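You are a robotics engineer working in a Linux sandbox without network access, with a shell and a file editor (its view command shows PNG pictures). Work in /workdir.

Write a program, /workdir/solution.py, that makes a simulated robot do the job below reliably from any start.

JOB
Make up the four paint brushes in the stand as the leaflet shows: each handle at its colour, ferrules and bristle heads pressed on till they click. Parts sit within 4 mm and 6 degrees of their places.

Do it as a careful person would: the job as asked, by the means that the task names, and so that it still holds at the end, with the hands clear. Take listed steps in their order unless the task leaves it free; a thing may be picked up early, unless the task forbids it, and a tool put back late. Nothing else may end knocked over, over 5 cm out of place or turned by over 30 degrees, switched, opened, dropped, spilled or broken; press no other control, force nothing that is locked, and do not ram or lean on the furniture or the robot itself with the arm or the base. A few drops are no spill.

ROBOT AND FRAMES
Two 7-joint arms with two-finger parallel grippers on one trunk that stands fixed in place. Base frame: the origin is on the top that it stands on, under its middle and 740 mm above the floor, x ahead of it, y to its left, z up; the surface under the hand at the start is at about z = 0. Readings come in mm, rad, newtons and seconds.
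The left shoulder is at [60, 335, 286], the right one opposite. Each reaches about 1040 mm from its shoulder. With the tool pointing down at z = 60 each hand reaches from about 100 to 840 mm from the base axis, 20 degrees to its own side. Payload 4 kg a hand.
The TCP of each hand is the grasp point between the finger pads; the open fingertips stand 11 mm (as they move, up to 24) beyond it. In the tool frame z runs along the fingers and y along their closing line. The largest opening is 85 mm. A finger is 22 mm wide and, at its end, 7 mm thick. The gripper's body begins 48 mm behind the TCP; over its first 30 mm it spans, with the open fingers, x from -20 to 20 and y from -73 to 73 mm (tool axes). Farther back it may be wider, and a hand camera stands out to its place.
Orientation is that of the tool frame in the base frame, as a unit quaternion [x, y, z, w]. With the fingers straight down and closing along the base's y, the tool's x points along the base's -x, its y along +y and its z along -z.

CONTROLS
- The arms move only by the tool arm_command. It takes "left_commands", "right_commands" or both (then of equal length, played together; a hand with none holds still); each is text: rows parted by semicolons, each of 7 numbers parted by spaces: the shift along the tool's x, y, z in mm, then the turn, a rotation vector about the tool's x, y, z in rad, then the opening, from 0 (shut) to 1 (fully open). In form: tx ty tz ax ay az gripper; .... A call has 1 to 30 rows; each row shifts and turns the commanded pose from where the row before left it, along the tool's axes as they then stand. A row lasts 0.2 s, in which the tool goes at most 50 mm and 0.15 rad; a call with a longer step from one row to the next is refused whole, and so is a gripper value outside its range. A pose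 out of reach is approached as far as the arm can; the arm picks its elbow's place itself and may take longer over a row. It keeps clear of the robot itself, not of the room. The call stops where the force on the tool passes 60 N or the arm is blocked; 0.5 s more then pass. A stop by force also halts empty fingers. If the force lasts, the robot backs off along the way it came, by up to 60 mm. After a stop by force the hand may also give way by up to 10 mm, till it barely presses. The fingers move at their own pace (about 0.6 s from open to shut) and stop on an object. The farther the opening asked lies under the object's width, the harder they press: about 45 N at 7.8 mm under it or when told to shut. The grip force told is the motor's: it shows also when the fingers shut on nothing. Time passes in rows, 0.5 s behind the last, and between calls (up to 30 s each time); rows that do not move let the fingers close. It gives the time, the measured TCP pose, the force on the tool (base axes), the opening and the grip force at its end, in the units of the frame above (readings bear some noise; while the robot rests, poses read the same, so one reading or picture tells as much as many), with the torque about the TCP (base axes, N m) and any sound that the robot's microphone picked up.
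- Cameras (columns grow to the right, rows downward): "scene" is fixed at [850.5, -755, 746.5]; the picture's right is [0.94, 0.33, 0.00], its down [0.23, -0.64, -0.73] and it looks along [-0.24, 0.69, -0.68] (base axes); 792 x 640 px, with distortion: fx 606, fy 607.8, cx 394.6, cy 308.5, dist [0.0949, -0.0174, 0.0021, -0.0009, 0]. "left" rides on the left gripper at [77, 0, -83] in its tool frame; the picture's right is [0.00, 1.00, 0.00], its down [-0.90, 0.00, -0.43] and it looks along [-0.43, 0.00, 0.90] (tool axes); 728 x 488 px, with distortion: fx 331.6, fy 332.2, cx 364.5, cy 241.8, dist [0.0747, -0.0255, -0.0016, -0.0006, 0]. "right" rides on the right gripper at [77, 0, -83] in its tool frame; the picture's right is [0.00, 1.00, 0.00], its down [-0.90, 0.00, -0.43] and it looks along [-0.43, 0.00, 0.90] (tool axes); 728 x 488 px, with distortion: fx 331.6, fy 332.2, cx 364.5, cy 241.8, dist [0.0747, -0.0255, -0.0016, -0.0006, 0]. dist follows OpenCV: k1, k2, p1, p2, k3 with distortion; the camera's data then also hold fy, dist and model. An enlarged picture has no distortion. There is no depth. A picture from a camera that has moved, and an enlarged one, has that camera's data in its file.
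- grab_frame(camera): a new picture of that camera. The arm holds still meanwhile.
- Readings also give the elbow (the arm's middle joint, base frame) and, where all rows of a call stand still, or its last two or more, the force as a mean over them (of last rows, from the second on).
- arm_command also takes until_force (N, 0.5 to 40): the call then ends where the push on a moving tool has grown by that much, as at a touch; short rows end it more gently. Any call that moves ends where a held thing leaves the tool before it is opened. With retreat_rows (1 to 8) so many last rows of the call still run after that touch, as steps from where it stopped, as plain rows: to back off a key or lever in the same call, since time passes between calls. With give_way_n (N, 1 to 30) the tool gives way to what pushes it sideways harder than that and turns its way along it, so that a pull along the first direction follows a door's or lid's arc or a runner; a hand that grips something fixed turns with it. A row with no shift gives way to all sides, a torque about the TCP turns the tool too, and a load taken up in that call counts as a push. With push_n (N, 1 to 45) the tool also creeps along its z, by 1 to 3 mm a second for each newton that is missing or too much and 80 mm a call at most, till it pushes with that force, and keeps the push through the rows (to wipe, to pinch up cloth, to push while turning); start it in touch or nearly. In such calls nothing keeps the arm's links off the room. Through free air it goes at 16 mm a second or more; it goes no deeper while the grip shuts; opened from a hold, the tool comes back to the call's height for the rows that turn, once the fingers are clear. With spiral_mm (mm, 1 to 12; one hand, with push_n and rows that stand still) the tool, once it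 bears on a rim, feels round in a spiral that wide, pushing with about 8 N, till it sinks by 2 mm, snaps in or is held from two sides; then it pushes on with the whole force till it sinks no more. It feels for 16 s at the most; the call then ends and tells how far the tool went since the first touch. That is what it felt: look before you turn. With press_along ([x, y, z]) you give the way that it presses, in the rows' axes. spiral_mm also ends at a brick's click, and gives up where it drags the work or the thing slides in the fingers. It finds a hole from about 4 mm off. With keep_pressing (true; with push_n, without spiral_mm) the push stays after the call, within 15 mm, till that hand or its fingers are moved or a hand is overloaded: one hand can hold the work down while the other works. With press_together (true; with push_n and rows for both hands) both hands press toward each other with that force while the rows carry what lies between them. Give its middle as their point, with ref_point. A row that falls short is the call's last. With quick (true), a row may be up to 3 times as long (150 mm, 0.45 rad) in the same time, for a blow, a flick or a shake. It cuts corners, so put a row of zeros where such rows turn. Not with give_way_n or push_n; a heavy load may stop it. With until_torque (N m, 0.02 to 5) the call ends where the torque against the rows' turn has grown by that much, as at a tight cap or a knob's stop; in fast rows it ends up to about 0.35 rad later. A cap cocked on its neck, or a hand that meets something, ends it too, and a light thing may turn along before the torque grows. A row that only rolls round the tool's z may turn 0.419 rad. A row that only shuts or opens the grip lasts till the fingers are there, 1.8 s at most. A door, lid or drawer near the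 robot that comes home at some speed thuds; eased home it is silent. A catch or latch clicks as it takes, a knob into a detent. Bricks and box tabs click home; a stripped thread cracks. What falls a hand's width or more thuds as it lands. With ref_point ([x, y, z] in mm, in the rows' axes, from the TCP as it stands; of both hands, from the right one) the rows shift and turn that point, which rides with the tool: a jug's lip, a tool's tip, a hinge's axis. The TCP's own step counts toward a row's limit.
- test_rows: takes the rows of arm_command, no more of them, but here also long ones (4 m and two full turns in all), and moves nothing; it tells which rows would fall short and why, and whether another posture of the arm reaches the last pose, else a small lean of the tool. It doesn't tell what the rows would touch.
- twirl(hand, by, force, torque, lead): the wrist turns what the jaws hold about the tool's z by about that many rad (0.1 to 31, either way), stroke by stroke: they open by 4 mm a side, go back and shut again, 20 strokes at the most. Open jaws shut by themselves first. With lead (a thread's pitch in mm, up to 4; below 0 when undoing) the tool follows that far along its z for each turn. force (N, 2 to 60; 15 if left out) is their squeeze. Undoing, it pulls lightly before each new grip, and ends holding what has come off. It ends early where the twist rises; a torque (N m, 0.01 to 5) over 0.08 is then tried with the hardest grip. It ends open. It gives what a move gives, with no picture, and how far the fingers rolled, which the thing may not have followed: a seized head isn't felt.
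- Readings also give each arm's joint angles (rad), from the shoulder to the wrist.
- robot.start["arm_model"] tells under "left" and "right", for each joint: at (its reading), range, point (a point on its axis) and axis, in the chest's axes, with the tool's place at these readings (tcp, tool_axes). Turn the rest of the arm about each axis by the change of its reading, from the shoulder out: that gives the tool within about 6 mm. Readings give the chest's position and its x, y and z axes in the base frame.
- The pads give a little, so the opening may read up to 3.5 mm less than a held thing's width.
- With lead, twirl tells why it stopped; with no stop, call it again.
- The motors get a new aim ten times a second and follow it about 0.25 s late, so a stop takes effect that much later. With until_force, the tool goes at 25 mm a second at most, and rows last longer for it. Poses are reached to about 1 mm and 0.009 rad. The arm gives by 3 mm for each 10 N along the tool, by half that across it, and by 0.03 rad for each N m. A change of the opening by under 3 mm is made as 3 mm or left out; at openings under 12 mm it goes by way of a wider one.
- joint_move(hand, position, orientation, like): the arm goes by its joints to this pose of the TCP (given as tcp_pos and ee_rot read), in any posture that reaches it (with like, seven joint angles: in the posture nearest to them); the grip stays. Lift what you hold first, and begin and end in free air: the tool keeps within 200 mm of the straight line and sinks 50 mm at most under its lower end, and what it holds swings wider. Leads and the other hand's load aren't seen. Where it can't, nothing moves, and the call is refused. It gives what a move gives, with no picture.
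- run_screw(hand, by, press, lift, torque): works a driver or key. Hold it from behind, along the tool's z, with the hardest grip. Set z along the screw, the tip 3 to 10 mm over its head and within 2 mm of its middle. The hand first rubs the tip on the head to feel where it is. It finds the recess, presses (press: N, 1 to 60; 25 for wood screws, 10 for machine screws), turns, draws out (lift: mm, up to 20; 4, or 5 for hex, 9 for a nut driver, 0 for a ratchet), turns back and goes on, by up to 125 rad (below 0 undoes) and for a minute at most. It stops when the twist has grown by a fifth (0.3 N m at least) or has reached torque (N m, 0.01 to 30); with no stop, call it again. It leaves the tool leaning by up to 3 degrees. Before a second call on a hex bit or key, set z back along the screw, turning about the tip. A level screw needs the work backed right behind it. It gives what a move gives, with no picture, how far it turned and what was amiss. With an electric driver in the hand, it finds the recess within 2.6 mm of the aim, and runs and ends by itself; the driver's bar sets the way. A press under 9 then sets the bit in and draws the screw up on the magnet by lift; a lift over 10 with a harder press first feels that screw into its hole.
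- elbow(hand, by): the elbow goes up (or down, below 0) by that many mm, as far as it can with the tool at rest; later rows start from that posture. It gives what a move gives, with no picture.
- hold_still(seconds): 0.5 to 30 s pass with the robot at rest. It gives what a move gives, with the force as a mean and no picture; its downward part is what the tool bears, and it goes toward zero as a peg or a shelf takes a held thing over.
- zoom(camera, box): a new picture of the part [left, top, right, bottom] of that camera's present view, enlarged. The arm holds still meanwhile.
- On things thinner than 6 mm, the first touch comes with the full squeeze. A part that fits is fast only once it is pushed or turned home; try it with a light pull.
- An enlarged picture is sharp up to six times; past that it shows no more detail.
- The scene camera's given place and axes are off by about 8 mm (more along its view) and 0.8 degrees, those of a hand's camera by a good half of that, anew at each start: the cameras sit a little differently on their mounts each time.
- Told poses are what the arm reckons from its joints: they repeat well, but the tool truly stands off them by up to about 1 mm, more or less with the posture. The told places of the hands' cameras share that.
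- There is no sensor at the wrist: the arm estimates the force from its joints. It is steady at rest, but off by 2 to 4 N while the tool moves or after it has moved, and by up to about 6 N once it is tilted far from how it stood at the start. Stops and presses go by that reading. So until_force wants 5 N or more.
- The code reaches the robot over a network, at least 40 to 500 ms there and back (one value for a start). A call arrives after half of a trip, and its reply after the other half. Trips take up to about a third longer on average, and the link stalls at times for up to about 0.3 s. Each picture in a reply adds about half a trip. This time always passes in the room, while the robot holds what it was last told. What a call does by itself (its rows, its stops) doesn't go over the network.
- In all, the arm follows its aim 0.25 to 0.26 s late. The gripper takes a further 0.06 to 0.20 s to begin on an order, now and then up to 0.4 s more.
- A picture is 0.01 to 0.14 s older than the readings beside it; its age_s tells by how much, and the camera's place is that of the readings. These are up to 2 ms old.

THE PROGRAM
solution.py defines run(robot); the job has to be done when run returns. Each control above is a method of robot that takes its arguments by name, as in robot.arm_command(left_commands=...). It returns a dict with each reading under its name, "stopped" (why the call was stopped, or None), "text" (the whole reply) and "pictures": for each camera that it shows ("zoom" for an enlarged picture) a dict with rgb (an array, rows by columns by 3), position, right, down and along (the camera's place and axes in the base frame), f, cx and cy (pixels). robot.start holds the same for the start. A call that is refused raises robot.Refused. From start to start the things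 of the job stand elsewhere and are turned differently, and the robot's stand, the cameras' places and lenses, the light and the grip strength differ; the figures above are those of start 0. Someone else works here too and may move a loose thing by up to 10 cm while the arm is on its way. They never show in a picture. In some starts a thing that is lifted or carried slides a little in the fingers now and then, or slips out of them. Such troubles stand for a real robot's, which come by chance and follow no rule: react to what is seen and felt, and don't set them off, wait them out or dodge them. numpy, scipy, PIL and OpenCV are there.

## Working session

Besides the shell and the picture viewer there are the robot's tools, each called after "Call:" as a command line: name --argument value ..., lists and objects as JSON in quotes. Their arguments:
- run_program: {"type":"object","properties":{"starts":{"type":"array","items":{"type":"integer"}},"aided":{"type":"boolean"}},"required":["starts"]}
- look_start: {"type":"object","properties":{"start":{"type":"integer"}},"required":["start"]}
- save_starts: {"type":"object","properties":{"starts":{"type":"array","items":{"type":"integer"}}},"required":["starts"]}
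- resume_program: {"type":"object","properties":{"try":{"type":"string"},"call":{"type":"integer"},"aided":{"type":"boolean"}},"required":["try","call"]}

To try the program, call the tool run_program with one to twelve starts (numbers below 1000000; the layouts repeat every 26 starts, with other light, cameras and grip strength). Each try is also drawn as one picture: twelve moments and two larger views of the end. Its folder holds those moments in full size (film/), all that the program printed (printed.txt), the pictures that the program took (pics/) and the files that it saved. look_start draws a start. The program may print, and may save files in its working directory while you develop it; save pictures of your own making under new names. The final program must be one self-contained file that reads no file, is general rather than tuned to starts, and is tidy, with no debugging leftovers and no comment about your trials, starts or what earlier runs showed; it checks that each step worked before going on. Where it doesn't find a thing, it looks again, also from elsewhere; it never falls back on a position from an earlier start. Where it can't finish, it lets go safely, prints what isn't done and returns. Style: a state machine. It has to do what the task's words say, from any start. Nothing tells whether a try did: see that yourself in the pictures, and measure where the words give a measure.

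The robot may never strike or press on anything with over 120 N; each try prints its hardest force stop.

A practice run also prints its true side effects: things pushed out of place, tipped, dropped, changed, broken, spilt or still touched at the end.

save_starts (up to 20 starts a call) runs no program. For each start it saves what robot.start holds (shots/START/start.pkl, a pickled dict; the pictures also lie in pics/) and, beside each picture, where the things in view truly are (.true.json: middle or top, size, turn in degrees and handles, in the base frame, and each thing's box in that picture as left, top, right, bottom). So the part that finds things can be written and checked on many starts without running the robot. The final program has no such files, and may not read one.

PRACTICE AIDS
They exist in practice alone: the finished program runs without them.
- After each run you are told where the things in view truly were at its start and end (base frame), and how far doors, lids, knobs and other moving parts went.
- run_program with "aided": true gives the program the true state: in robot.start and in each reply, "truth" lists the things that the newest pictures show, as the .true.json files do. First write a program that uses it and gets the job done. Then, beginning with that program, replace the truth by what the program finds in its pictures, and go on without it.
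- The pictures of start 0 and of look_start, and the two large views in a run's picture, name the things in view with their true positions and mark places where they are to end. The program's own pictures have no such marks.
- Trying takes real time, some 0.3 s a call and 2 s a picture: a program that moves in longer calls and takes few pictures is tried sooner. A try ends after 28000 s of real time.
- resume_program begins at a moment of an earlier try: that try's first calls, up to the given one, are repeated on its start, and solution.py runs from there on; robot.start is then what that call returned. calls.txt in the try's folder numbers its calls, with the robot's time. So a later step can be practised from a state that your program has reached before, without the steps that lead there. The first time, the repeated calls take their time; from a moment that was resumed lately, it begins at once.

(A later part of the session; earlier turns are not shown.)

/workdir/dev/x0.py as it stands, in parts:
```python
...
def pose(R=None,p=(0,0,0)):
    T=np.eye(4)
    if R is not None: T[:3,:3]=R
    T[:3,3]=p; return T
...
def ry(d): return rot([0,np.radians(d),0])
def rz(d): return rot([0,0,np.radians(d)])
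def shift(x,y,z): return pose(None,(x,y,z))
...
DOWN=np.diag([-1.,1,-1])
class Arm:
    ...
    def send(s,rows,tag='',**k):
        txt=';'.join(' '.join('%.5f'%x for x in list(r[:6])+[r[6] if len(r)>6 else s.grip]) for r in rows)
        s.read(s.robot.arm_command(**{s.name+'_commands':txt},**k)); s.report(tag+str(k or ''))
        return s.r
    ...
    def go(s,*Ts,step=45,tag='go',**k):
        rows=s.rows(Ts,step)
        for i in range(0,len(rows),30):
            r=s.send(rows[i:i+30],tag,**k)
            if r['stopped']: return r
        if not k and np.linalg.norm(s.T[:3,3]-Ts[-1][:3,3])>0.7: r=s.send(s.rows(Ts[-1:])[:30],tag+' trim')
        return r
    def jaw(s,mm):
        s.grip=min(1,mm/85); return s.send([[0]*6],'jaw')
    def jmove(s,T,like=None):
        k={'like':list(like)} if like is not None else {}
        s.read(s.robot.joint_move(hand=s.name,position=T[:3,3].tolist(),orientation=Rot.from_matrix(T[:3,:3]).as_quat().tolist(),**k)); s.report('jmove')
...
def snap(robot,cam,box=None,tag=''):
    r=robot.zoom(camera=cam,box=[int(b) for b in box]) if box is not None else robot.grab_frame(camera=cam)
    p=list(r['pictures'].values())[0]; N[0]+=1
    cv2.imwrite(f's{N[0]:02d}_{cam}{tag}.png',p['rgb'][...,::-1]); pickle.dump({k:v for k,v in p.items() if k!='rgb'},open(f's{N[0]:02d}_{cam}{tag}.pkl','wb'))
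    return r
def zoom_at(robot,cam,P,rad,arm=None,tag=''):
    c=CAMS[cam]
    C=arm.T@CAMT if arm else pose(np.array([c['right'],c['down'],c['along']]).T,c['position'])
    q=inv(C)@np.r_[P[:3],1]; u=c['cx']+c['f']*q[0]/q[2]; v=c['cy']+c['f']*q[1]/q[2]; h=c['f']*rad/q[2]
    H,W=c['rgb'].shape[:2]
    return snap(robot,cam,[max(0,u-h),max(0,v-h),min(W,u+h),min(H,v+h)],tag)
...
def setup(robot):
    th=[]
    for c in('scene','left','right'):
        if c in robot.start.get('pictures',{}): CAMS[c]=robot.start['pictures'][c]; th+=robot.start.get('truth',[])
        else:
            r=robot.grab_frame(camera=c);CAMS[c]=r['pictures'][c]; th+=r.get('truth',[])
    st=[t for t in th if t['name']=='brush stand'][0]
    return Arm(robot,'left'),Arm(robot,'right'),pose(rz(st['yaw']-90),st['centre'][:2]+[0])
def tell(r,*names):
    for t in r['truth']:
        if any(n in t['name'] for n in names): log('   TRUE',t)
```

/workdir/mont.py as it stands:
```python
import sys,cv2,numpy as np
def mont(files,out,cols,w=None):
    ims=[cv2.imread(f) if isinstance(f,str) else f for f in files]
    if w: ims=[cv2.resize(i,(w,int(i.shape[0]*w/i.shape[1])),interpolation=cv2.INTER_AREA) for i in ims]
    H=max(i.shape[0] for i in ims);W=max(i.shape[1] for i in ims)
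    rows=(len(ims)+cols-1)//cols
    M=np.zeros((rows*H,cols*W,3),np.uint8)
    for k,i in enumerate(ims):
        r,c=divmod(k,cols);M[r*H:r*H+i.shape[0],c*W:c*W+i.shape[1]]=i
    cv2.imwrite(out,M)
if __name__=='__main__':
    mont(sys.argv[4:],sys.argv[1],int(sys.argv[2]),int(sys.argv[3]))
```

Call:
run_program --starts '[1]' --aided true

```text
start 1: the program ran to its end; ended at 42 s after 34 calls; force stops 0; side effects: none; picture: runs/005_start1/film.png
truly, at the start (base frame, mm): blue brush handle middle [532.0, -325.0, 17.0], turned 90.0 degrees; orange brush handle middle [532.0, -220.0, 17.0], turned 90.0 degrees; yellow brush handle middle [532.0, 290.0, 17.0], turned 90.0 degrees; red brush handle middle [532.0, 380.0, 17.0], turned 90.0 degrees; double tin ferrule middle [693.0, -365.0, 18.0], turned 10.0 degrees; twin bristle head middle [729.0, 93.0, 15.0], turned 164.0 degrees; twin bristle head middle [624.0, 208.0, 15.0], turned -120.0 degrees; wide tin ferrule middle [662.0, -195.0, 18.0], turned -119.0 degrees; wide bristle head middle [683.0, 226.0, 44.0], turned 90.0 degrees; medium tin ferrule middle [683.0, -120.0, 26.0], turned 90.0 degrees; medium bristle head middle [683.0, 312.0, 44.0], turned 90.0 degrees; narrow tin ferrule middle [762.0, 16.0, 13.0], turned -8.0 degrees; narrow bristle head middle [683.0, 379.0, 44.0], turned 90.0 degrees; brush leaflet middle [244.0, -22.0, 133.0], turned 74.0 degrees; brush stand middle [533.0, 35.0, 40.0], turned 90.0 degrees; brush job board middle [583.0, 35.0, 9.0], turned 90.0 degrees
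truly, at the end (base frame, mm): blue brush handle middle [532.0, -325.0, 17.0], turned 90.0 degrees; orange brush handle middle [532.0, -220.0, 17.0], turned 90.0 degrees; yellow brush handle middle [532.0, 290.0, 17.0], turned 90.0 degrees; red brush handle middle [532.0, 380.0, 17.0], turned 90.0 degrees; double tin ferrule middle [693.0, -365.0, 18.0], turned 10.0 degrees; twin bristle head middle [729.0, 93.0, 15.0], turned 164.0 degrees; twin bristle head middle [624.0, 208.0, 15.0], turned -120.0 degrees; wide tin ferrule middle [662.0, -195.0, 18.0], turned -119.0 degrees; wide bristle head middle [683.0, 226.0, 44.0], turned 90.0 degrees; medium tin ferrule middle [683.0, -120.0, 26.0], turned 90.0 degrees; medium bristle head middle [683.0, 312.0, 44.0], turned 90.0 degrees; narrow tin ferrule middle [762.0, 16.0, 13.0], turned -8.0 degrees; narrow bristle head middle [683.0, 379.0, 44.0], turned 90.0 degrees; brush stand middle [533.0, 35.0, 40.0], turned 90.0 degrees; brush job board middle [583.0, 35.0, 9.0], turned 90.0 degrees; brush leaflet middle [244.0, -22.0, 133.0], turned 74.0 degrees
```

```bash
cd /workdir; d=$(ls -d runs/* | tail -1); cut -c1-170 $d/log.txt; python3 mont.py m1.png 2 792 $d/s0[1-4]*.png; python3 mont.py m2.png 2 728 $d/s0[5-9]*.png $d/s1*.png
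```

```text
go left t 2.2 p [419.9 421.  380.5] F [ 0.6 -0.6 -0.5] M [0.19, -0.05, -0.03] w 85.3 0.1 q [-1.13  0.33 -1.23  1.45  0.31  1.58  3.06]  []
go trim left t 3.0 p [419.9 419.6 380.4] F [ 0.7 -0.2 -0.1] M [0.09, 0.15, -0.11] w 85.3 0.1 q [-1.14  0.34 -1.26  1.45  0.33  1.58  3.04]  []
go right t 5.6 p [600.    0.  200.8] F [1.3 0.5 1.1] M [0.16, 0.1, 0.15] w 85.3 0.0 q [ 0.44  0.89 -0.3   0.84  0.24  1.44  1.89]  []
go trim right t 7.1 p [599.9  -0.3 198.9] F [0.8 0.4 1.2] M [0.11, 0.05, 0.22] w 85.3 0.2 q [ 0.44  0.9  -0.3   0.84  0.24  1.44  1.89]  []
jaw right t 8.6 p [599.9  -0.3 198.7] F [0.8 0.3 1.2] M [0.11, 0.06, 0.23] w 16.8 0.1 q [ 0.44  0.9  -0.3   0.84  0.24  1.43  1.89]  []
go right t 11.7 p [599.9   0.3 199.9] F [ 1.3 -1.4  0.7] M [0.36, 0.15, 0.17] w 16.8 0.0 q [ 0.55  0.87  0.01  0.85 -0.    1.42  0.43]  []
jaw right t 13.2 p [599.8   0.1 200.3] F [ 0.3 -0.4  1.2] M [0.18, 0.04, 0.18] w 85.3 0.1 q [ 0.55  0.87  0.01  0.85 -0.    1.42  0.43]  []
go right t 17.1 p [560.3  -0.8 249.8] F [ 0.3 -0.1 -0.1] M [0.32, -0.07, 0.1] w 85.3 0.1 q [ 0.4   0.79 -0.44  0.93  0.31  1.48  2.39]  []
go trim right t 17.8 p [559.7   0.1 249.6] F [ 1.4 -1.6  0.2] M [0.35, 0.13, 0.15] w 85.3 0.0 q [ 0.41  0.79 -0.44  0.91  0.31  1.49  2.39]  []
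go right t 19.2 p [563.9  23.5 231.1] F [ 0.2 -2.5  0.6] M [0.54, -0.07, 0.0] w 85.3 0.0 q [ 0.52  1.16 -0.23  0.18  0.03  2.05  2.52]  ['right hand out of reach, approac
go trim right t 20.0 p [563.1  23.9 229.9] F [ 0.7 -1.8  0.4] M [0.47, 0.12, -0.08] w 85.3 0.0 q [ 0.52  1.17 -0.23  0.17  0.04  2.05  2.52]  ['right hand out of reach, a
go right t 21.3 p [566.8 -40.  162.2] F [2.3 0.4 2.6] M [0.07, 0.1, 0.07] w 85.3 0.0 q [ 0.38  1.19 -0.26  0.41  0.02  1.94  2.62]  []
go right t 23.4 p [ 566.6 -325.1  129.8] F [ 1.7 -0.3  1.2] M [0.23, 0.28, -0.02] w 85.3 0.0 q [-0.11  0.99 -0.28  0.96  0.18  1.66  3.01]  []
go trim right t 24.1 p [ 567.  -324.9  129. ] F [ 1.6 -0.6  1.6] M [0.23, 0.22, 0.07] w 85.3 0.0 q [-0.1   0.99 -0.28  0.97  0.19  1.64  3.  ]  []
go right t 26.1 p [ 567.  -221.2  129. ] F [ 3.3 -0.2  0.7] M [0.09, 0.37, -0.03] w 85.3 0.1 q [ 0.05  1.02 -0.31  0.91  0.15  1.67  2.85]  []
go trim right t 27.6 p [ 567.2 -219.6  129.3] F [ 2.7 -0.7  0.4] M [0.15, 0.16, -0.01] w 85.3 0.0 q [ 0.05  1.02 -0.31  0.9   0.15  1.68  2.85]  []
go right t 30.1 p [ 498.7 -347.9  249.1] F [ 1.7 -0.6 -0.3] M [0.34, 0.1, 0.13] w 85.3 0.0 q [-0.29  0.39 -0.35  1.59  0.14  1.18  3.05]  []
go trim right t 31.6 p [ 499.9 -351.   250.1] F [ 1.2 -0.3  0.8] M [0.27, 0.17, 0.19] w 85.3 0.1 q [-0.29  0.39 -0.35  1.59  0.14  1.19  3.05]  []
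go left t 34.5 p [567.7 290.  129.6] F [0.  0.  0.7] M [0.22, 0.06, -0.07] w 85.3 0.1 q [-0.24  1.13 -0.89  0.94  0.61  1.76  2.69]  []
go trim left t 36.0 p [566.4 289.8 128.4] F [ 0.9 -0.3  1.5] M [0.22, 0.11, -0.01] w 85.3 0.0 q [-0.24  1.13 -0.89  0.94  0.6   1.76  2.69]  []
go left t 37.4 p [567.3 379.7 128.9] F [-0.3 -0.9  0.2] M [0.32, 0.03, -0.03] w 85.3 0.2 q [-0.38  1.12 -0.86  0.94  0.65  1.77  2.84]  []
go left t 40.1 p [565.5 130.3 161.2] F [-0.4  0.5  0.7] M [0.0, 0.23, 0.14] w 85.3 0.1 q [ 0.07  1.15 -0.89  0.72  0.53  1.85  2.51]  []
go trim left t 41.6 p [566.5 130.  162.1] F [-0.1  1.   0.2] M [0.27, 0.12, 0.0] w 85.3 0.1 q [ 0.08  1.16 -0.88  0.7   0.54  1.87  2.52]  []
```

View /workdir/m1.png

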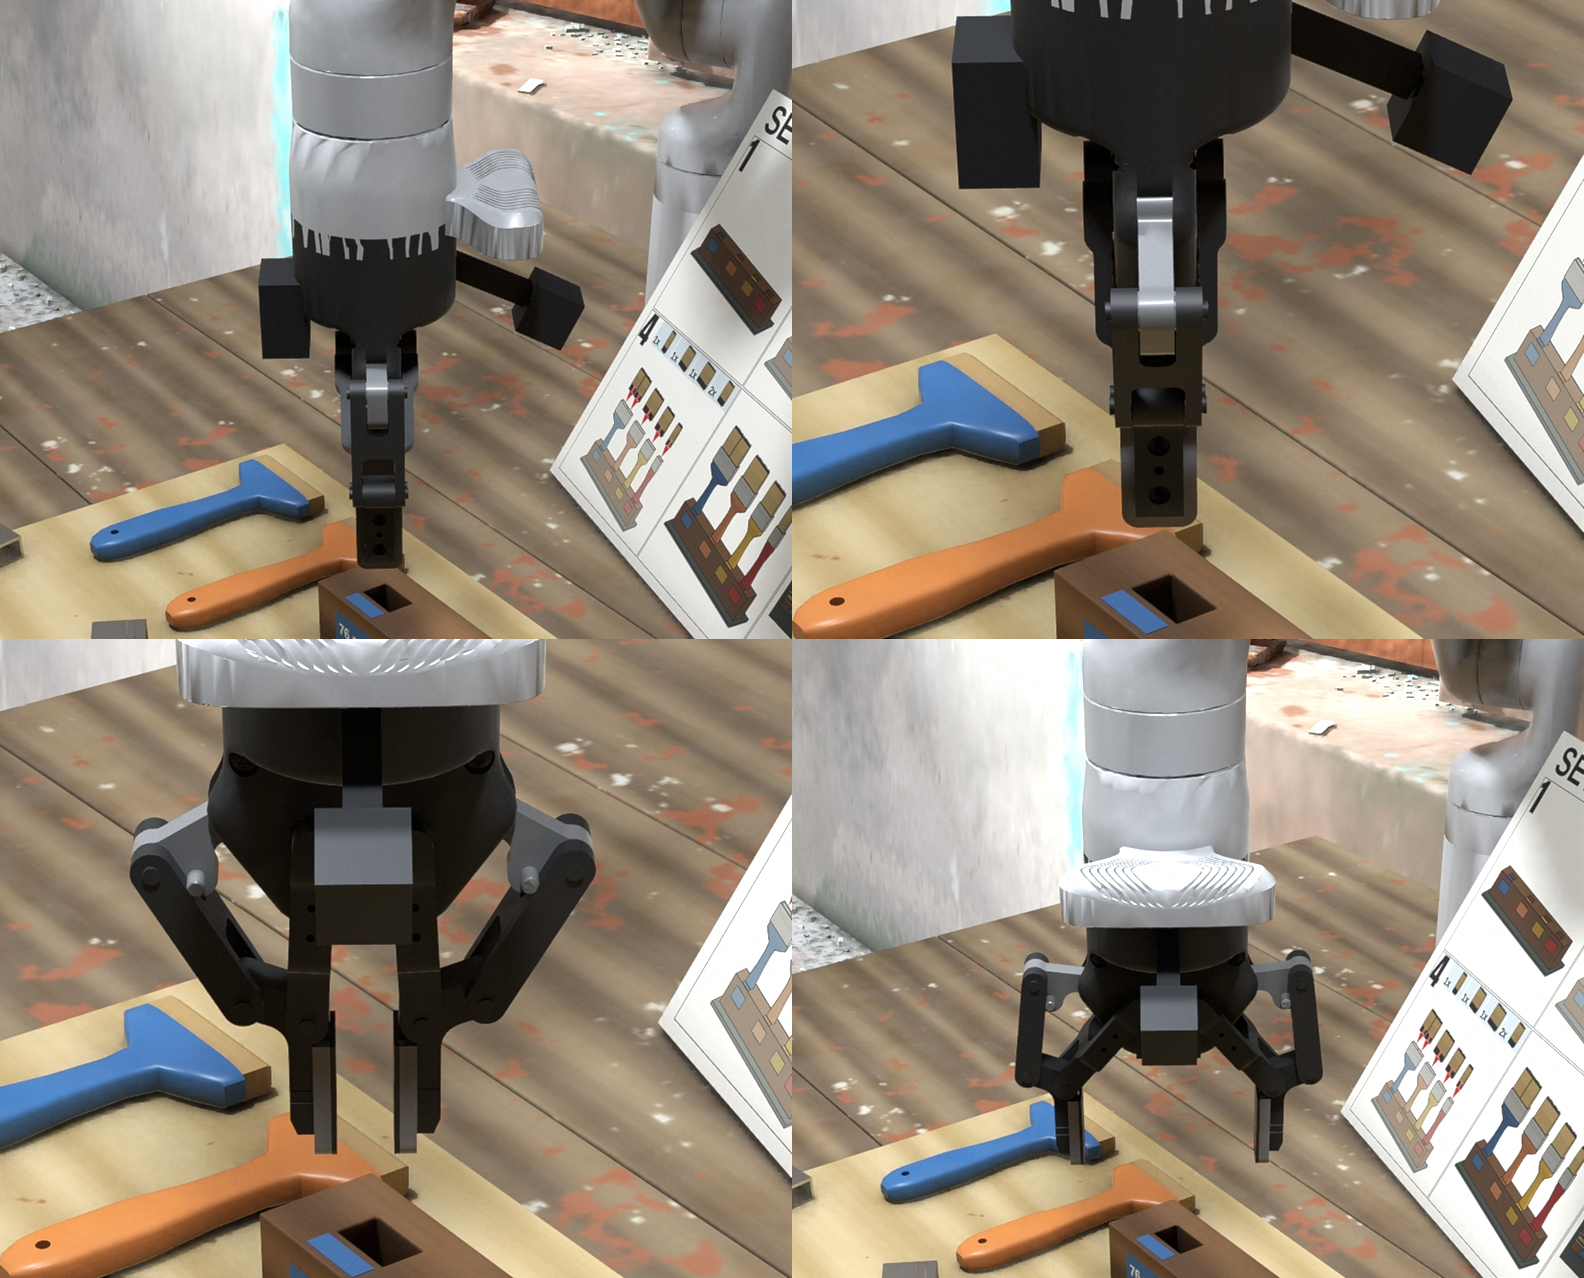

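View /workdir/m2.png

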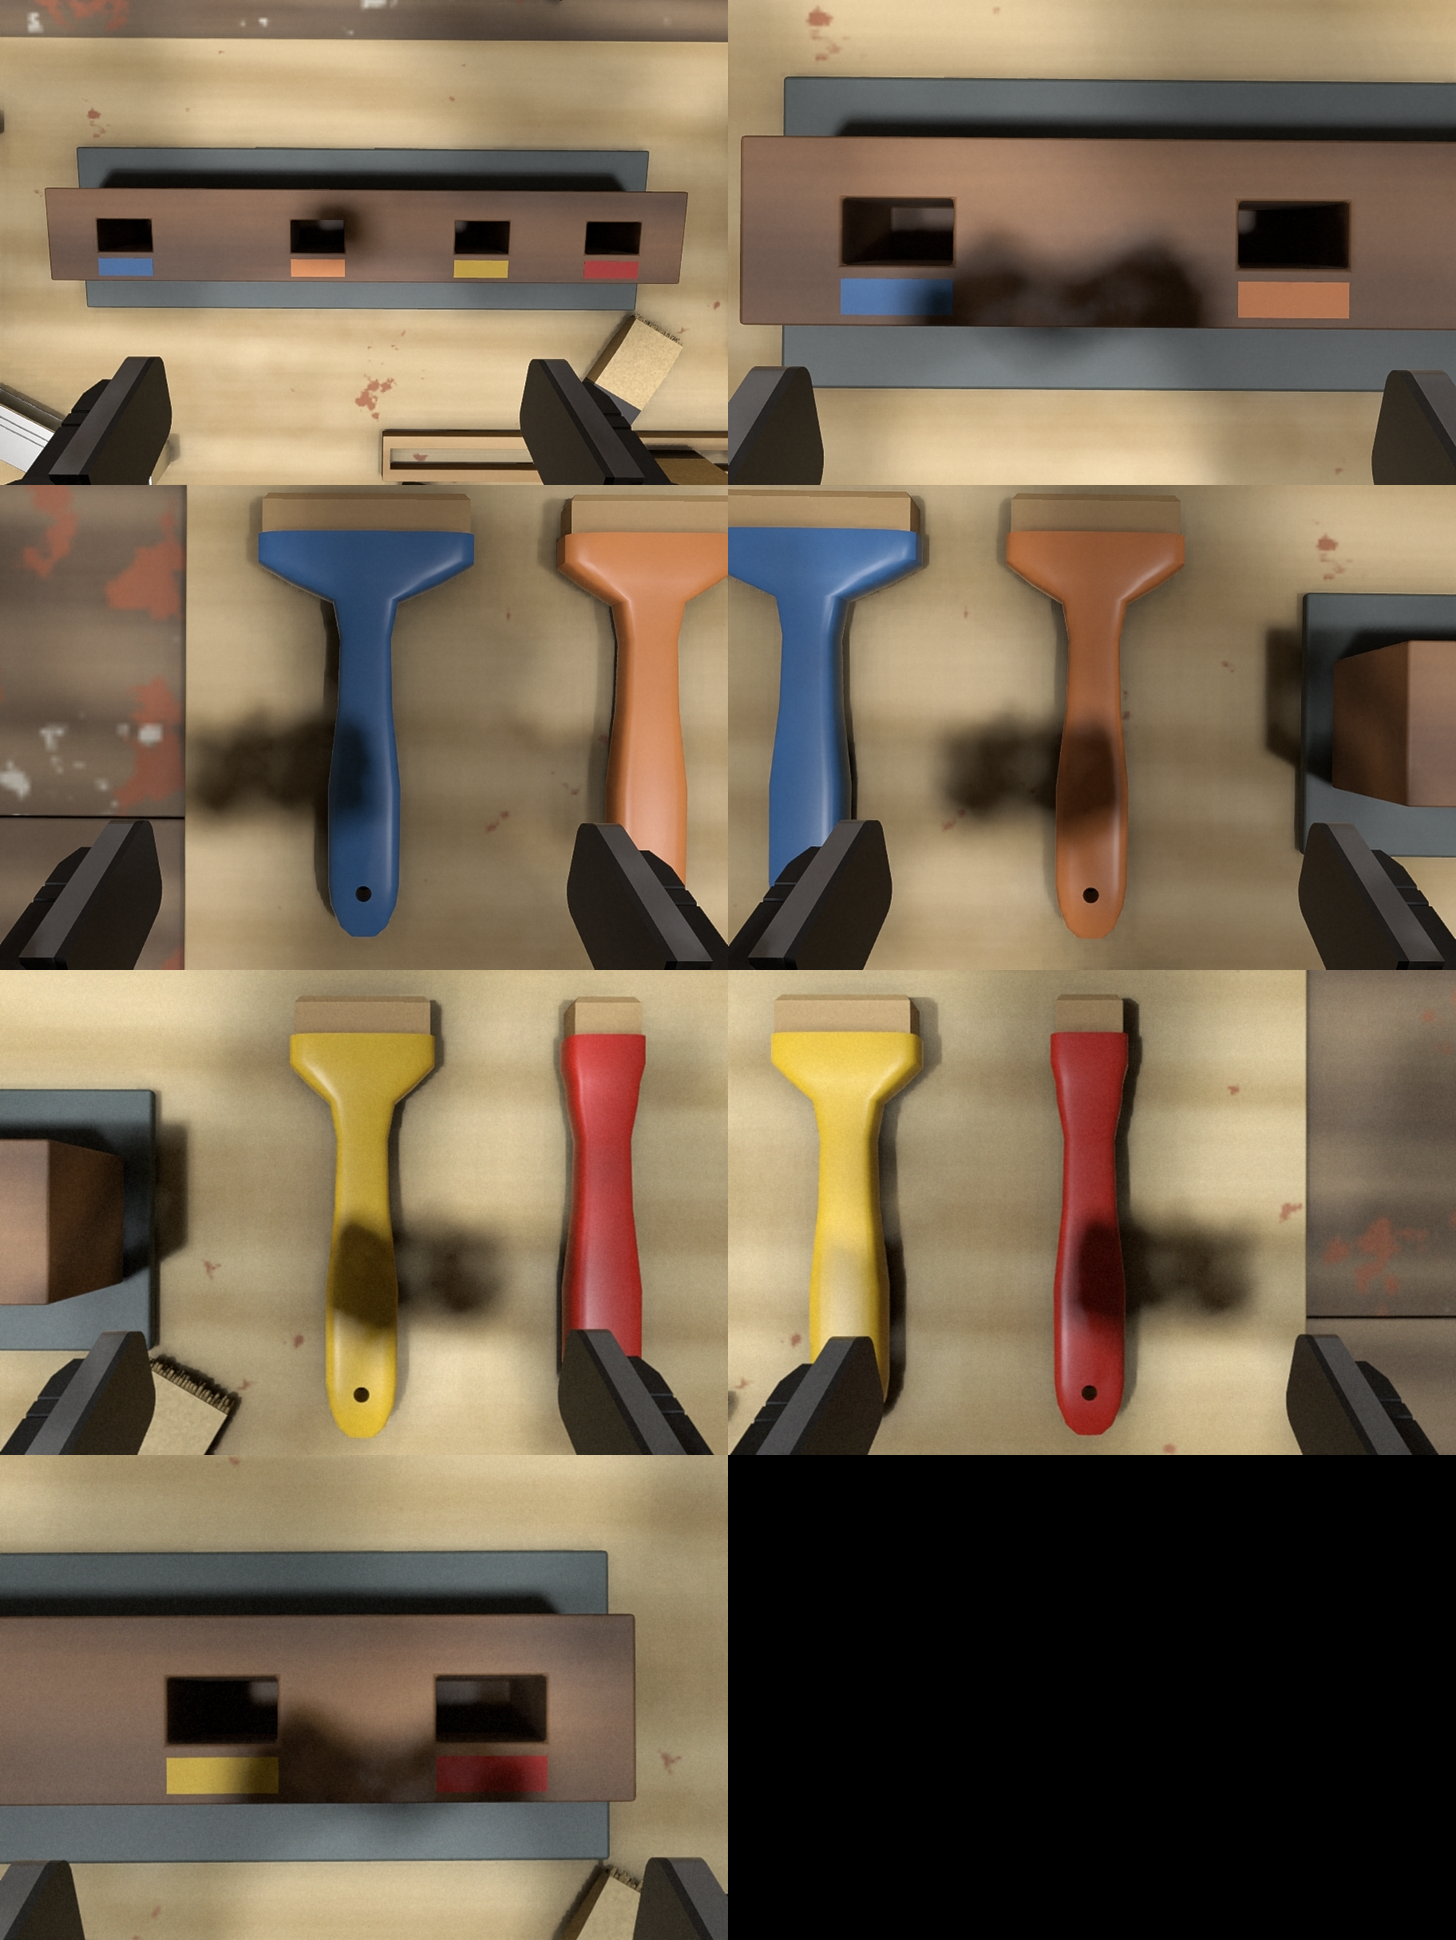

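```bash
cd /workdir; cat > dev/meas.py <<'E'
import pickle,numpy as np,glob
np.set_printoptions(precision=1,suppress=True,linewidth=200)
def bp(f,pts,z,o=(533,35)):
    c=pickle.load(open(glob.glob(f)[0],'rb'))
    out=[]
    for u,v in pts:
        d=c['along']+c['right']*(u-c['cx'])/c['f']+c['down']*(v-c['cy'])/c['f']
        out.append((c['position']+d*(z-c['position'][2])/d[2])[:2]-o)
    return np.array(out)
d='runs/005_start1/'
print(bp(d+'s05*.pkl',[(45,188),(688,192),(679,284),(52,280),(97,218.5),(152,218.5),(153,253),(99,253),(290,220),(345,220),(454,221),(510,221),(585,222),(642,222),(99,258),(153,276)],70).T)
print(bp(d+'s05*.pkl',[(77,148),(649,151),(635,310),(87,307)],13).T)
print(bp(d+'s06*.pkl',[(13,136),(13,324),(113,198),(227,198),(227,267),(113,267),(113,279),(113,314),(510,200),(622,200),(510,282),(621,318)],70).T)
print(bp(d+'s11*.pkl',[(635,160),(636,346),(166,221),(278,221),(278,290),(436,221),(547,221),(167,303),(278,338)],70).T)
import cv2
for n in('07','10'):
    im=cv2.imread(glob.glob(d+f's{n}*.png')[0]).astype(float)
    m=(im[...,0]>im[...,2]*1.1) if n=='07' else (im[...,2]>im[...,1]*1.7)
    m[:,:250]=0;m[:,490:]=0
    ys=np.where(m.sum(1)>5)[0]
    o=[]
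    for y in list(range(ys[0]+1,ys[-1],9))+[ys[-1]]:
        xs=np.where(m[y])[0];p=bp(d+f's{n}*.pkl',[(xs[0]-.5,y),(xs[-1]+.5,y)],17);o.append((p[0,0],p[1,1]-p[0,1]))
    o=np.array(o);o[:,0]=o[-1,0]-o[:,0];print(o[::-1].T)
E
python3 dev/meas.py
```

```text
[[ -26.6  -23.9   22.8   19.9  -11.4  -11.3    6.1    6.   -10.4  -10.3   -9.7   -9.6   -9.    -9.     8.6   17.9]
 [-160.8  161.1  160.8 -161.2 -135.9 -108.2 -108.7 -136.2  -38.7  -10.9   44.2   72.5  110.4  139.2 -136.3 -109.3]]
[[ -52.   -49.5   48.3   45.4]
 [-171.9  172.8  172.  -173.1]]
[[ -26.    20.2  -10.7  -10.7    6.3    6.2    9.2   17.8  -10.1  -10.1   10.1   19. ]
 [-162.5 -162.5 -137.9 -109.9 -110.  -138.  -138.  -138.   -40.3  -12.6  -40.3  -12.9]]
[[-19.6  26.3  -4.8  -4.8  12.2  -4.7  -4.6  15.4  24. ]
 [160.9 161.   45.3  72.8  72.8 111.7 139.1  45.5  72.8]]
[[  0.    3.3   6.6   9.9  13.2  16.5  19.8  23.1  26.4  29.8  33.1  36.4  39.7  43.   46.3  49.6  52.9  56.2  59.5  62.8  66.1  69.3  72.6  75.9  79.2  82.5  85.8  89.1  92.4  95.7  99.  102.3
  105.6 108.9 112.1 115.4 118.7 122.  125.3 128.6 132.  135.3 138.6 141.8 145.1 148.4]
 [  7.7  15.8  19.4  22.4  24.2  24.9  25.7  25.7  25.7  25.7  26.   26.   26.   26.   26.   26.   26.   25.6  24.9  24.5  23.8  23.1  22.   21.6  20.9  20.1  19.8  19.4  19.4  19.4  19.   18.7
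   18.7  18.7  19.7  21.2  21.9  23.4  35.5  50.4  62.5  73.5  78.9  78.9  78.9  63.9]]
[[  0.    1.8   5.2   8.5  11.8  15.1  18.4  21.7  25.1  28.4  31.7  35.   38.3  41.6  45.   48.3  51.6  54.9  58.2  61.5  64.9  68.2  71.5  74.8  78.1  81.4  84.7  88.   91.4  94.7  98.  101.3
  104.6 107.9 111.2 114.5 117.8 121.1 124.4 127.7 131.  134.3 137.6 140.9 144.3 147.6]
 [  8.5  12.9  18.1  21.   23.9  24.7  25.4  25.8  25.8  25.8  25.8  26.1  26.1  26.1  27.2  28.7  27.2  30.6  27.2  26.1  26.1  27.2  28.   23.2  21.3  20.6  19.9  20.2  19.9  19.9  19.9  19.5
   19.1  19.1  20.2  21.3  22.1  23.2  25.   25.4  26.8  28.3  29.4  29.4  29.   27.9]]
```

```bash
cd /workdir; cat >> dev/x0.py <<'E'
def tipz(w): return np.sqrt(57.5**2-(w/2-5.5)**2)-33
SOCK=dict(blue=-122.5,orange=-25,yellow=59,red=125.5)
E
cat dev/x0.py - > solution.py <<'E'
def run(robot):
    L,R,B=setup(robot)
    R.go(pose(DOWN,(450,-250,330)))
    G=ry(-45)@DOWN@rz(180)
    tip=np.array([80.5-95+3,255,18.5])
    T=B@pose(G,tip)@shift(0,0,-24.4)
    L.jaw(45)
    L.jmove(shift(0,0,200)@T,like=[0,.5,0,1.5,0,.5,0])
    L.go(shift(0,0,30)@T);L.go(T,until_force=10)
    tell(L.jaw(0),'yellow')
    tell(L.go(shift(0,0,220)@T),'yellow')
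    snap(robot,'left',tag='held')
    P=B@pose(ry(-45)@DOWN,(-1.5,59,70+92+10))@shift(0,0,-24.4)
    A=L.T
    L.go(A@pose(rz(-90)),shift(0,0,50)@P,P)
    tell(snap(robot,'left',tag='hover'),'yellow')
    zoom_at(robot,'scene',B@[0,59,120,1],100)
    tell(L.go(shift(0,0,-75)@P,until_force=10),'yellow')
    snap(robot,'left',tag='in')
    tell(L.send([[0]*6]*8,push_n=20,press_along=list(L.T[:3,:3].T@[0,0,-1])),'yellow')
    tell(L.jaw(45),'yellow')
    tell(L.go(L.T@shift(0,0,-60)),'yellow')
    tell(zoom_at(robot,'scene',B@[0,59,120,1],100),'yellow')
E
```

```text
(no output)
```

Call:
run_program --starts '[1]' --aided true

```text
start 1: the program ran to its end; ended at 40 s after 22 calls; force stops 0; side effects: none; picture: runs/006_start1/film.png
truly, at the start (base frame, mm): blue brush handle middle [532.0, -325.0, 17.0], turned 90.0 degrees; orange brush handle middle [532.0, -220.0, 17.0], turned 90.0 degrees; yellow brush handle middle [532.0, 290.0, 17.0], turned 90.0 degrees; red brush handle middle [532.0, 380.0, 17.0], turned 90.0 degrees; double tin ferrule middle [693.0, -365.0, 18.0], turned 10.0 degrees; twin bristle head middle [729.0, 93.0, 15.0], turned 164.0 degrees; twin bristle head middle [624.0, 208.0, 15.0], turned -120.0 degrees; wide tin ferrule middle [662.0, -195.0, 18.0], turned -119.0 degrees; wide bristle head middle [683.0, 226.0, 44.0], turned 90.0 degrees; medium tin ferrule middle [683.0, -120.0, 26.0], turned 90.0 degrees; medium bristle head middle [683.0, 312.0, 44.0], turned 90.0 degrees; narrow tin ferrule middle [762.0, 16.0, 13.0], turned -8.0 degrees; narrow bristle head middle [683.0, 379.0, 44.0], turned 90.0 degrees; brush leaflet middle [244.0, -22.0, 133.0], turned 74.0 degrees; brush stand middle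 [533.0, 35.0, 40.0], turned 90.0 degrees; brush job board middle [583.0, 35.0, 9.0], turned 90.0 degrees
truly, at the end (base frame, mm): blue brush handle middle [532.0, -325.0, 17.0], turned 90.0 degrees; orange brush handle middle [532.0, -220.0, 17.0], turned 90.0 degrees; yellow brush handle middle [532.0, 290.0, 17.0], turned 90.0 degrees; red brush handle middle [532.0, 380.0, 17.0], turned 90.0 degrees; double tin ferrule middle [693.0, -365.0, 18.0], turned 10.0 degrees; twin bristle head middle [729.0, 93.0, 15.0], turned 164.0 degrees; twin bristle head middle [624.0, 208.0, 15.0], turned -120.0 degrees; wide tin ferrule middle [662.0, -195.0, 18.0], turned -119.0 degrees; wide bristle head middle [683.0, 226.0, 44.0], turned 90.0 degrees; medium tin ferrule middle [683.0, -120.0, 26.0], turned 90.0 degrees; medium bristle head middle [683.0, 312.0, 44.0], turned 90.0 degrees; narrow tin ferrule middle [762.0, 16.0, 13.0], turned -8.0 degrees; narrow bristle head middle [683.0, 379.0, 44.0], turned 90.0 degrees; brush stand middle [533.0, 35.0, 40.0], turned 90.0 degrees; brush job board middle [583.0, 35.0, 9.0], turned 90.0 degrees; brush leaflet middle [244.0, -22.0, 133.0], turned 74.0 degrees
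```

```bash
cd /workdir; d=$(ls -d runs/* | tail -1); cat $d/log.txt; python3 mont.py m1.png 3 600 $d/s0*.png
```

```text
go right t 1.9 p [ 450.8 -249.6  330.3] F [2.5 0.  0.2] M [0.2, 0.37, -0.05] w 85.3 0.0 q [-0.15  0.25 -0.45  1.53  0.11  1.39  2.83]  []
go trim right t 3.4 p [ 449.1 -250.5  330.3] F [ 1.  -0.2 -0.4] M [0.1, 0.09, -0.03] w 85.3 0.0 q [-0.15  0.24 -0.46  1.53  0.11  1.39  2.84]  []
jaw left t 4.6 p [399.7 227.5 362.9] F [0.  0.1 0. ] M [-0.04, -0.03, -0.04] w 45.2 0.0 q [-0.18  0.13 -0.55  1.56  0.07  1.47  2.77]  []
jmove left t 11.2 p [504.  290.2 235.8] F [ 1.4  1.3 -1. ] M [-0.22, -0.06, -0.42] w 45.2 0.0 q [-0.13  0.1  -0.33  2.39 -0.91 -0.2   0.79]  []
go left t 17.0 p [505.8 289.7 108.7] F [0.6 0.7 0.9] M [-0.1, 0.05, -0.39] w 45.2 0.1 q [-0.64  1.31 -1.49  2.53 -0.92 -1.59  1.18]  ['left hand out of reach, approached as far as the arm can: row 4 (row 4: joint 4 at its end (1 is at the shoulder); short by 43.0 mm and 0.0 rad)']
go trim left t 17.8 p [507.7 289.3  87.3] F [0.8 1.2 1.3] M [-0.15, 0.08, -0.38] w 45.2 0.1 q [-0.63  1.43 -1.5   2.53 -0.86 -1.68  1.23]  ['left hand out of reach, approached as far as the arm can: row 1 (row 1: joint 4 at its end (1 is at the shoulder); short by 22.0 mm and 0.0 rad)']
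go{'until_force': 10} left t 19.6 p [507.9 289.5  61. ] F [0.5 2.9 0.8] M [-0.39, 0.18, -0.43] w 45.2 0.1 q [-0.63  1.59 -1.5   2.53 -0.76 -1.79  1.31]  ['left hand out of reach, approached as far as the arm can: row 2 (row 2: joint 4 at its end (1 is at the shoulder); short by 26.0 mm and 0.017 rad)']
jaw left t 20.8 p [507.9 289.4  61. ] F [0.3 3.  0.7] M [-0.39, 0.16, -0.44] w 0.0 31.5 q [-0.63  1.59 -1.5   2.53 -0.76 -1.79  1.31]  []
   TRUE {'name': 'yellow brush handle', 'centre': [532.0, 290.0, 17.0], 'size': [54.0, 17.0, 163.0], 'yaw': 90.0, 'tilt': 90, 'foot_top_z': [8.0, 26.0]}
go left t 22.5 p [504.5 290.2 257. ] F [ 1.   1.5 -1.2] M [-0.31, 0.13, -0.37] w 0.0 32.0 q [-0.77  1.12 -2.03  2.33 -1.42 -1.63  1.5 ]  []
go trim left t 23.2 p [504.6 290.3 254.9] F [ 1.1  1.7 -0.5] M [-0.27, 0.16, -0.46] w 0.0 31.4 q [-0.77  1.12 -2.03  2.34 -1.42 -1.63  1.49]  []
   TRUE {'name': 'yellow brush handle', 'centre': [532.0, 290.0, 17.0], 'size': [54.0, 17.0, 163.0], 'yaw': 90.0, 'tilt': 90, 'foot_top_z': [8.0, 26.0]}
go left t 29.1 p [515.   93.4 190. ] F [0.9 1.9 0.2] M [-0.19, 0.07, -0.32] w 0.0 31.7 q [-0.07  1.09 -1.55  2.15 -1.28 -1.68 -2.08]  []
go trim left t 29.9 p [514.1  94.3 189. ] F [1.2 1.4 0.4] M [-0.16, 0.13, -0.22] w 0.0 31.4 q [-0.07  1.09 -1.55  2.15 -1.28 -1.68 -2.08]  []
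   TRUE {'name': 'yellow brush handle', 'centre': [532.0, 290.0, 17.0], 'size': [54.0, 17.0, 163.0], 'yaw': 90.0, 'tilt': 90, 'foot_top_z': [8.0, 26.0]}
go{'until_force': 10} left t 33.6 p [513.8  94.5 114.2] F [1.1 0.  1. ] M [-0.03, 0.3, -0.22] w 0.0 31.4 q [-0.02  1.23 -1.39  2.2  -1.11 -1.68 -2.2 ]  []
   TRUE {'name': 'yellow brush handle', 'centre': [532.0, 290.0, 17.0], 'size': [54.0, 17.0, 163.0], 'yaw': 90.0, 'tilt': 90, 'foot_top_z': [8.0, 26.0]}
{'push_n': 20, 'press_along': [np.float64(0.7029829105126845), np.float64(-0.00293991180264592), np.float64(0.7112006639800805)]} left t 35.9 p [513.9  94.6  95. ] F [-3.8  4.9 20.9] M [-0.23, 0.03, 0.05] w 0.0 32.1 q [ 0.01  1.26 -1.33  2.22 -1.05 -1.69 -2.25]  []
   TRUE {'name': 'yellow brush handle', 'centre': [532.0, 290.0, 17.0], 'size': [54.0, 17.0, 163.0], 'yaw': 90.0, 'tilt': 90, 'foot_top_z': [8.0, 26.0]}
jaw left t 37.7 p [513.7  94.8  95. ] F [ 1.4  0.6 -0.7] M [-0.17, -0.02, -0.23] w 45.2 0.1 q [ 0.01  1.26 -1.33  2.22 -1.05 -1.69 -2.26]  []
   TRUE {'name': 'yellow brush handle', 'centre': [532.0, 290.0, 17.0], 'size': [54.0, 17.0, 163.0], 'yaw': 90.0, 'tilt': 90, 'foot_top_z': [8.0, 26.0]}
go left t 38.7 p [471.4  94.2 127.3] F [ 1.1  0.7 -0.1] M [-0.22, 0.22, -0.47] w 45.2 0.1 q [ 0.07  1.13 -1.37  2.29 -1.22 -1.68 -2.35]  []
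go trim left t 39.4 p [470.8  94.8 137.5] F [ 1.   1.6 -0.4] M [-0.43, 0.27, -0.26] w 45.2 0.0 q [ 0.07  1.1  -1.38  2.29 -1.24 -1.69 -2.37]  []
   TRUE {'name': 'yellow brush handle', 'centre': [532.0, 290.0, 17.0], 'size': [54.0, 17.0, 163.0], 'yaw': 90.0, 'tilt': 90, 'foot_top_z': [8.0, 26.0]}
   TRUE {'name': 'yellow brush handle', 'centre': [532.0, 290.0, 17.0], 'size': [54.0, 17.0, 163.0], 'yaw': 90.0, 'tilt': 90, 'foot_top_z': [8.0, 26.0]}
```

View /workdir/m1.png

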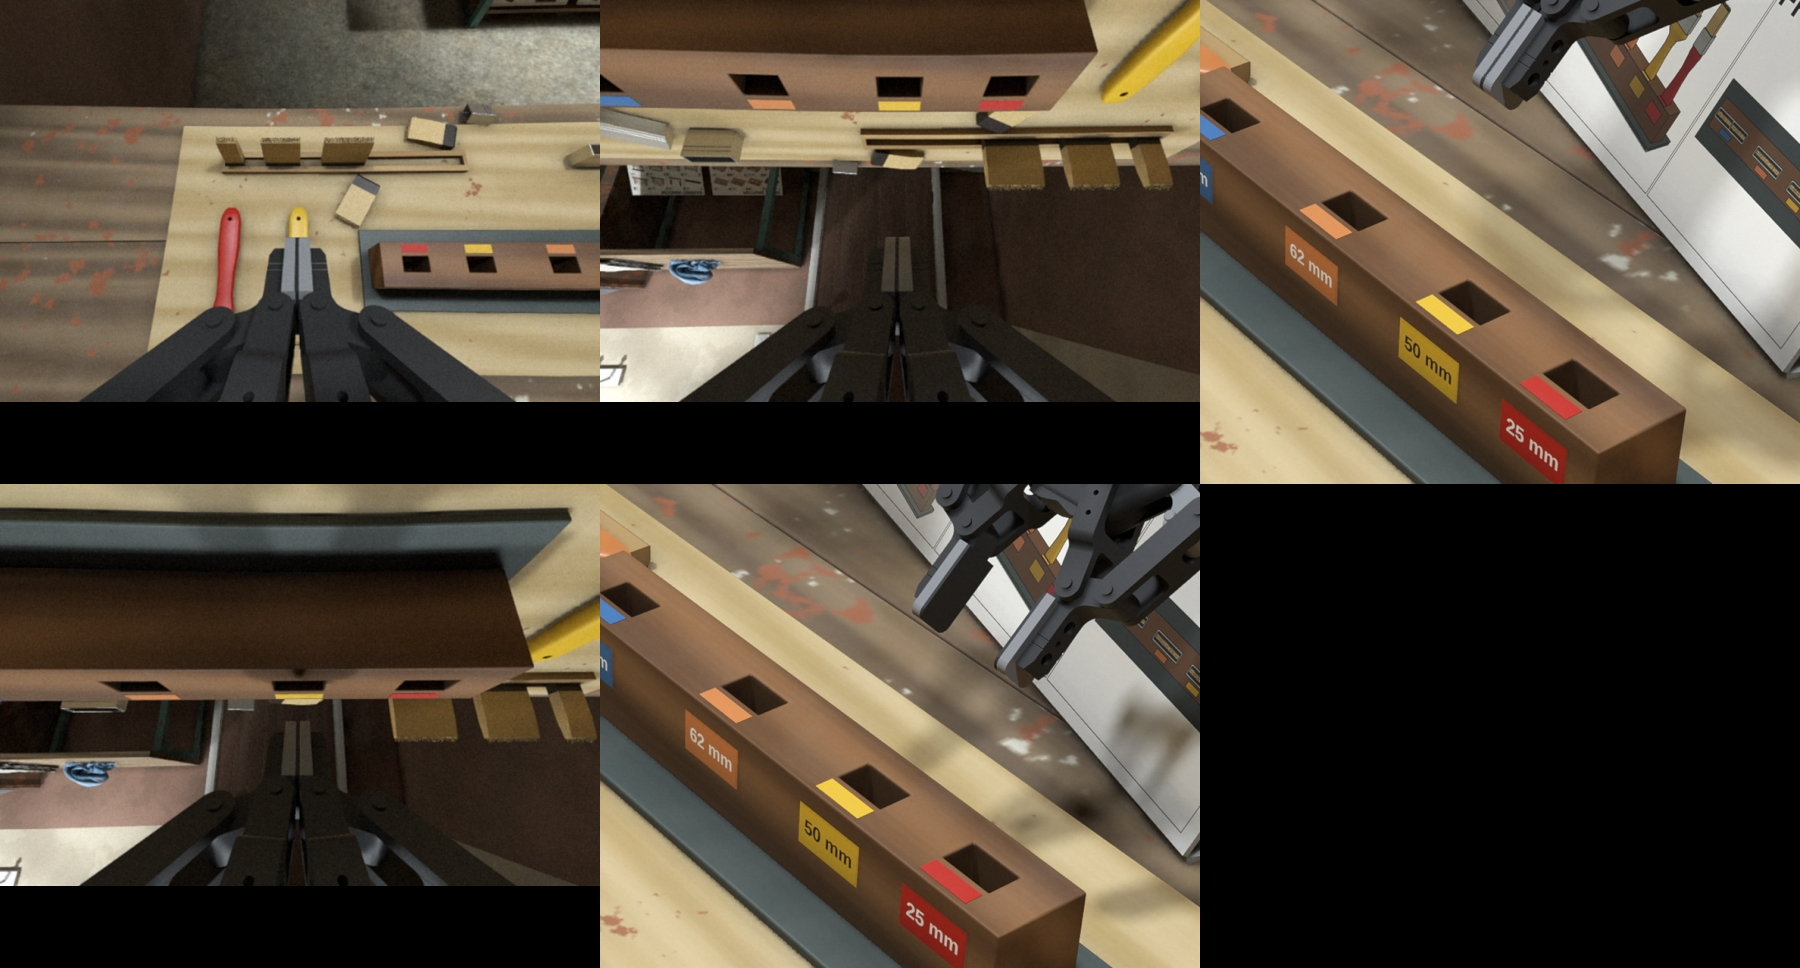

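```bash
mkdir -p /workdir/src; cd /workdir; cat > dev/k.py <<'E'
import pickle,numpy as np
from scipy.spatial.transform import Rotation as Rot
np.set_printoptions(precision=3,suppress=True,linewidth=200)
for s in (0,1):
  d=pickle.load(open(f'shots/{s}/start.pkl','rb'))
  for h in('left','right'):
    m=d['arm_model'][h];T=np.eye(4);P=[];A=[]
    for i in range(7):
        p=np.array(m['point'][i]);a=np.array(m['axis'][i]);a/=np.linalg.norm(a)
        P.append(T[:3,:3]@p+T[:3,3]);A.append(T[:3,:3]@a)
        R=Rot.from_rotvec(-a*m['at'][i]).as_matrix();M=np.eye(4);M[:3,:3]=R;M[:3,3]=p-R@p;T=T@M
    print(h);print(np.c_[P,A]);print(T[:3,:3]@m['tcp']+T[:3,3]);print((T[:3,:3]@np.array(m['tool_axes']).T).ravel())
E
python3 dev/k.py
```

```text
left
[[  60.     330.    -128.3      0.       0.      -1.   ]
 [  59.98   335.401    0.      -0.       1.       0.   ]
 [  60.026  341.755  210.424    0.       0.       1.   ]
 [  60.039  335.394  420.821   -0.       1.       0.   ]
 [  60.043  329.051  629.245    0.       0.       1.   ]
 [  60.063  328.822  735.129    0.       1.      -0.   ]
 [  60.048  328.7    902.629    0.       0.       1.   ]]
[  60.054  328.781 1044.629]
[-1. -0.  0.  0. -1.  0.  0.  0.  1.]
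right
[[  60.    -330.    -128.3      0.       0.       1.   ]
 [  60.018 -335.385   -0.       0.       1.       0.   ]
 [  60.032 -341.726  210.369   -0.      -0.      -1.   ]
 [  59.987 -335.298  420.746    0.       1.       0.   ]
 [  59.937 -328.998  629.183   -0.      -0.      -1.   ]
 [  60.003 -328.742  735.17     0.       1.       0.   ]
 [  60.086 -328.615  902.57    -0.       0.      -1.   ]]
[  60.092 -328.61  1044.671]
[-1. -0.  0.  0. -1. -0.  0. -0.  1.]
left
[[  60.     330.    -128.3      0.       0.      -1.   ]
 [  59.984  335.393    0.       0.       1.       0.   ]
 [  60.013  341.777  210.408    0.       0.       1.   ]
 [  60.044  335.344  420.779    0.       1.      -0.   ]
 [  60.083  329.06   629.15     0.       0.       1.   ]
 [  60.012  328.899  735.108    0.       1.      -0.   ]
 [  59.97   328.728  902.608    0.       0.       1.   ]]
[  59.896  328.717 1044.608]
[-1.  0.  0. -0. -1.  0.  0.  0.  1.]
right
[[  60.    -330.    -128.3      0.       0.       1.   ]
 [  60.049 -335.376    0.       0.       1.       0.   ]
 [  59.969 -341.76   210.352   -0.       0.      -1.   ]
 [  60.017 -335.394  420.783    0.       1.       0.   ]
 [  60.014 -329.052  629.18    -0.       0.      -1.   ]
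 [  60.034 -328.854  735.129    0.       1.       0.   ]
 [  60.092 -328.665  902.629   -0.       0.      -1.   ]]
[  60.166 -328.743 1044.629]
[-1.  0.  0. -0. -1. -0.  0. -0.  1.]
```

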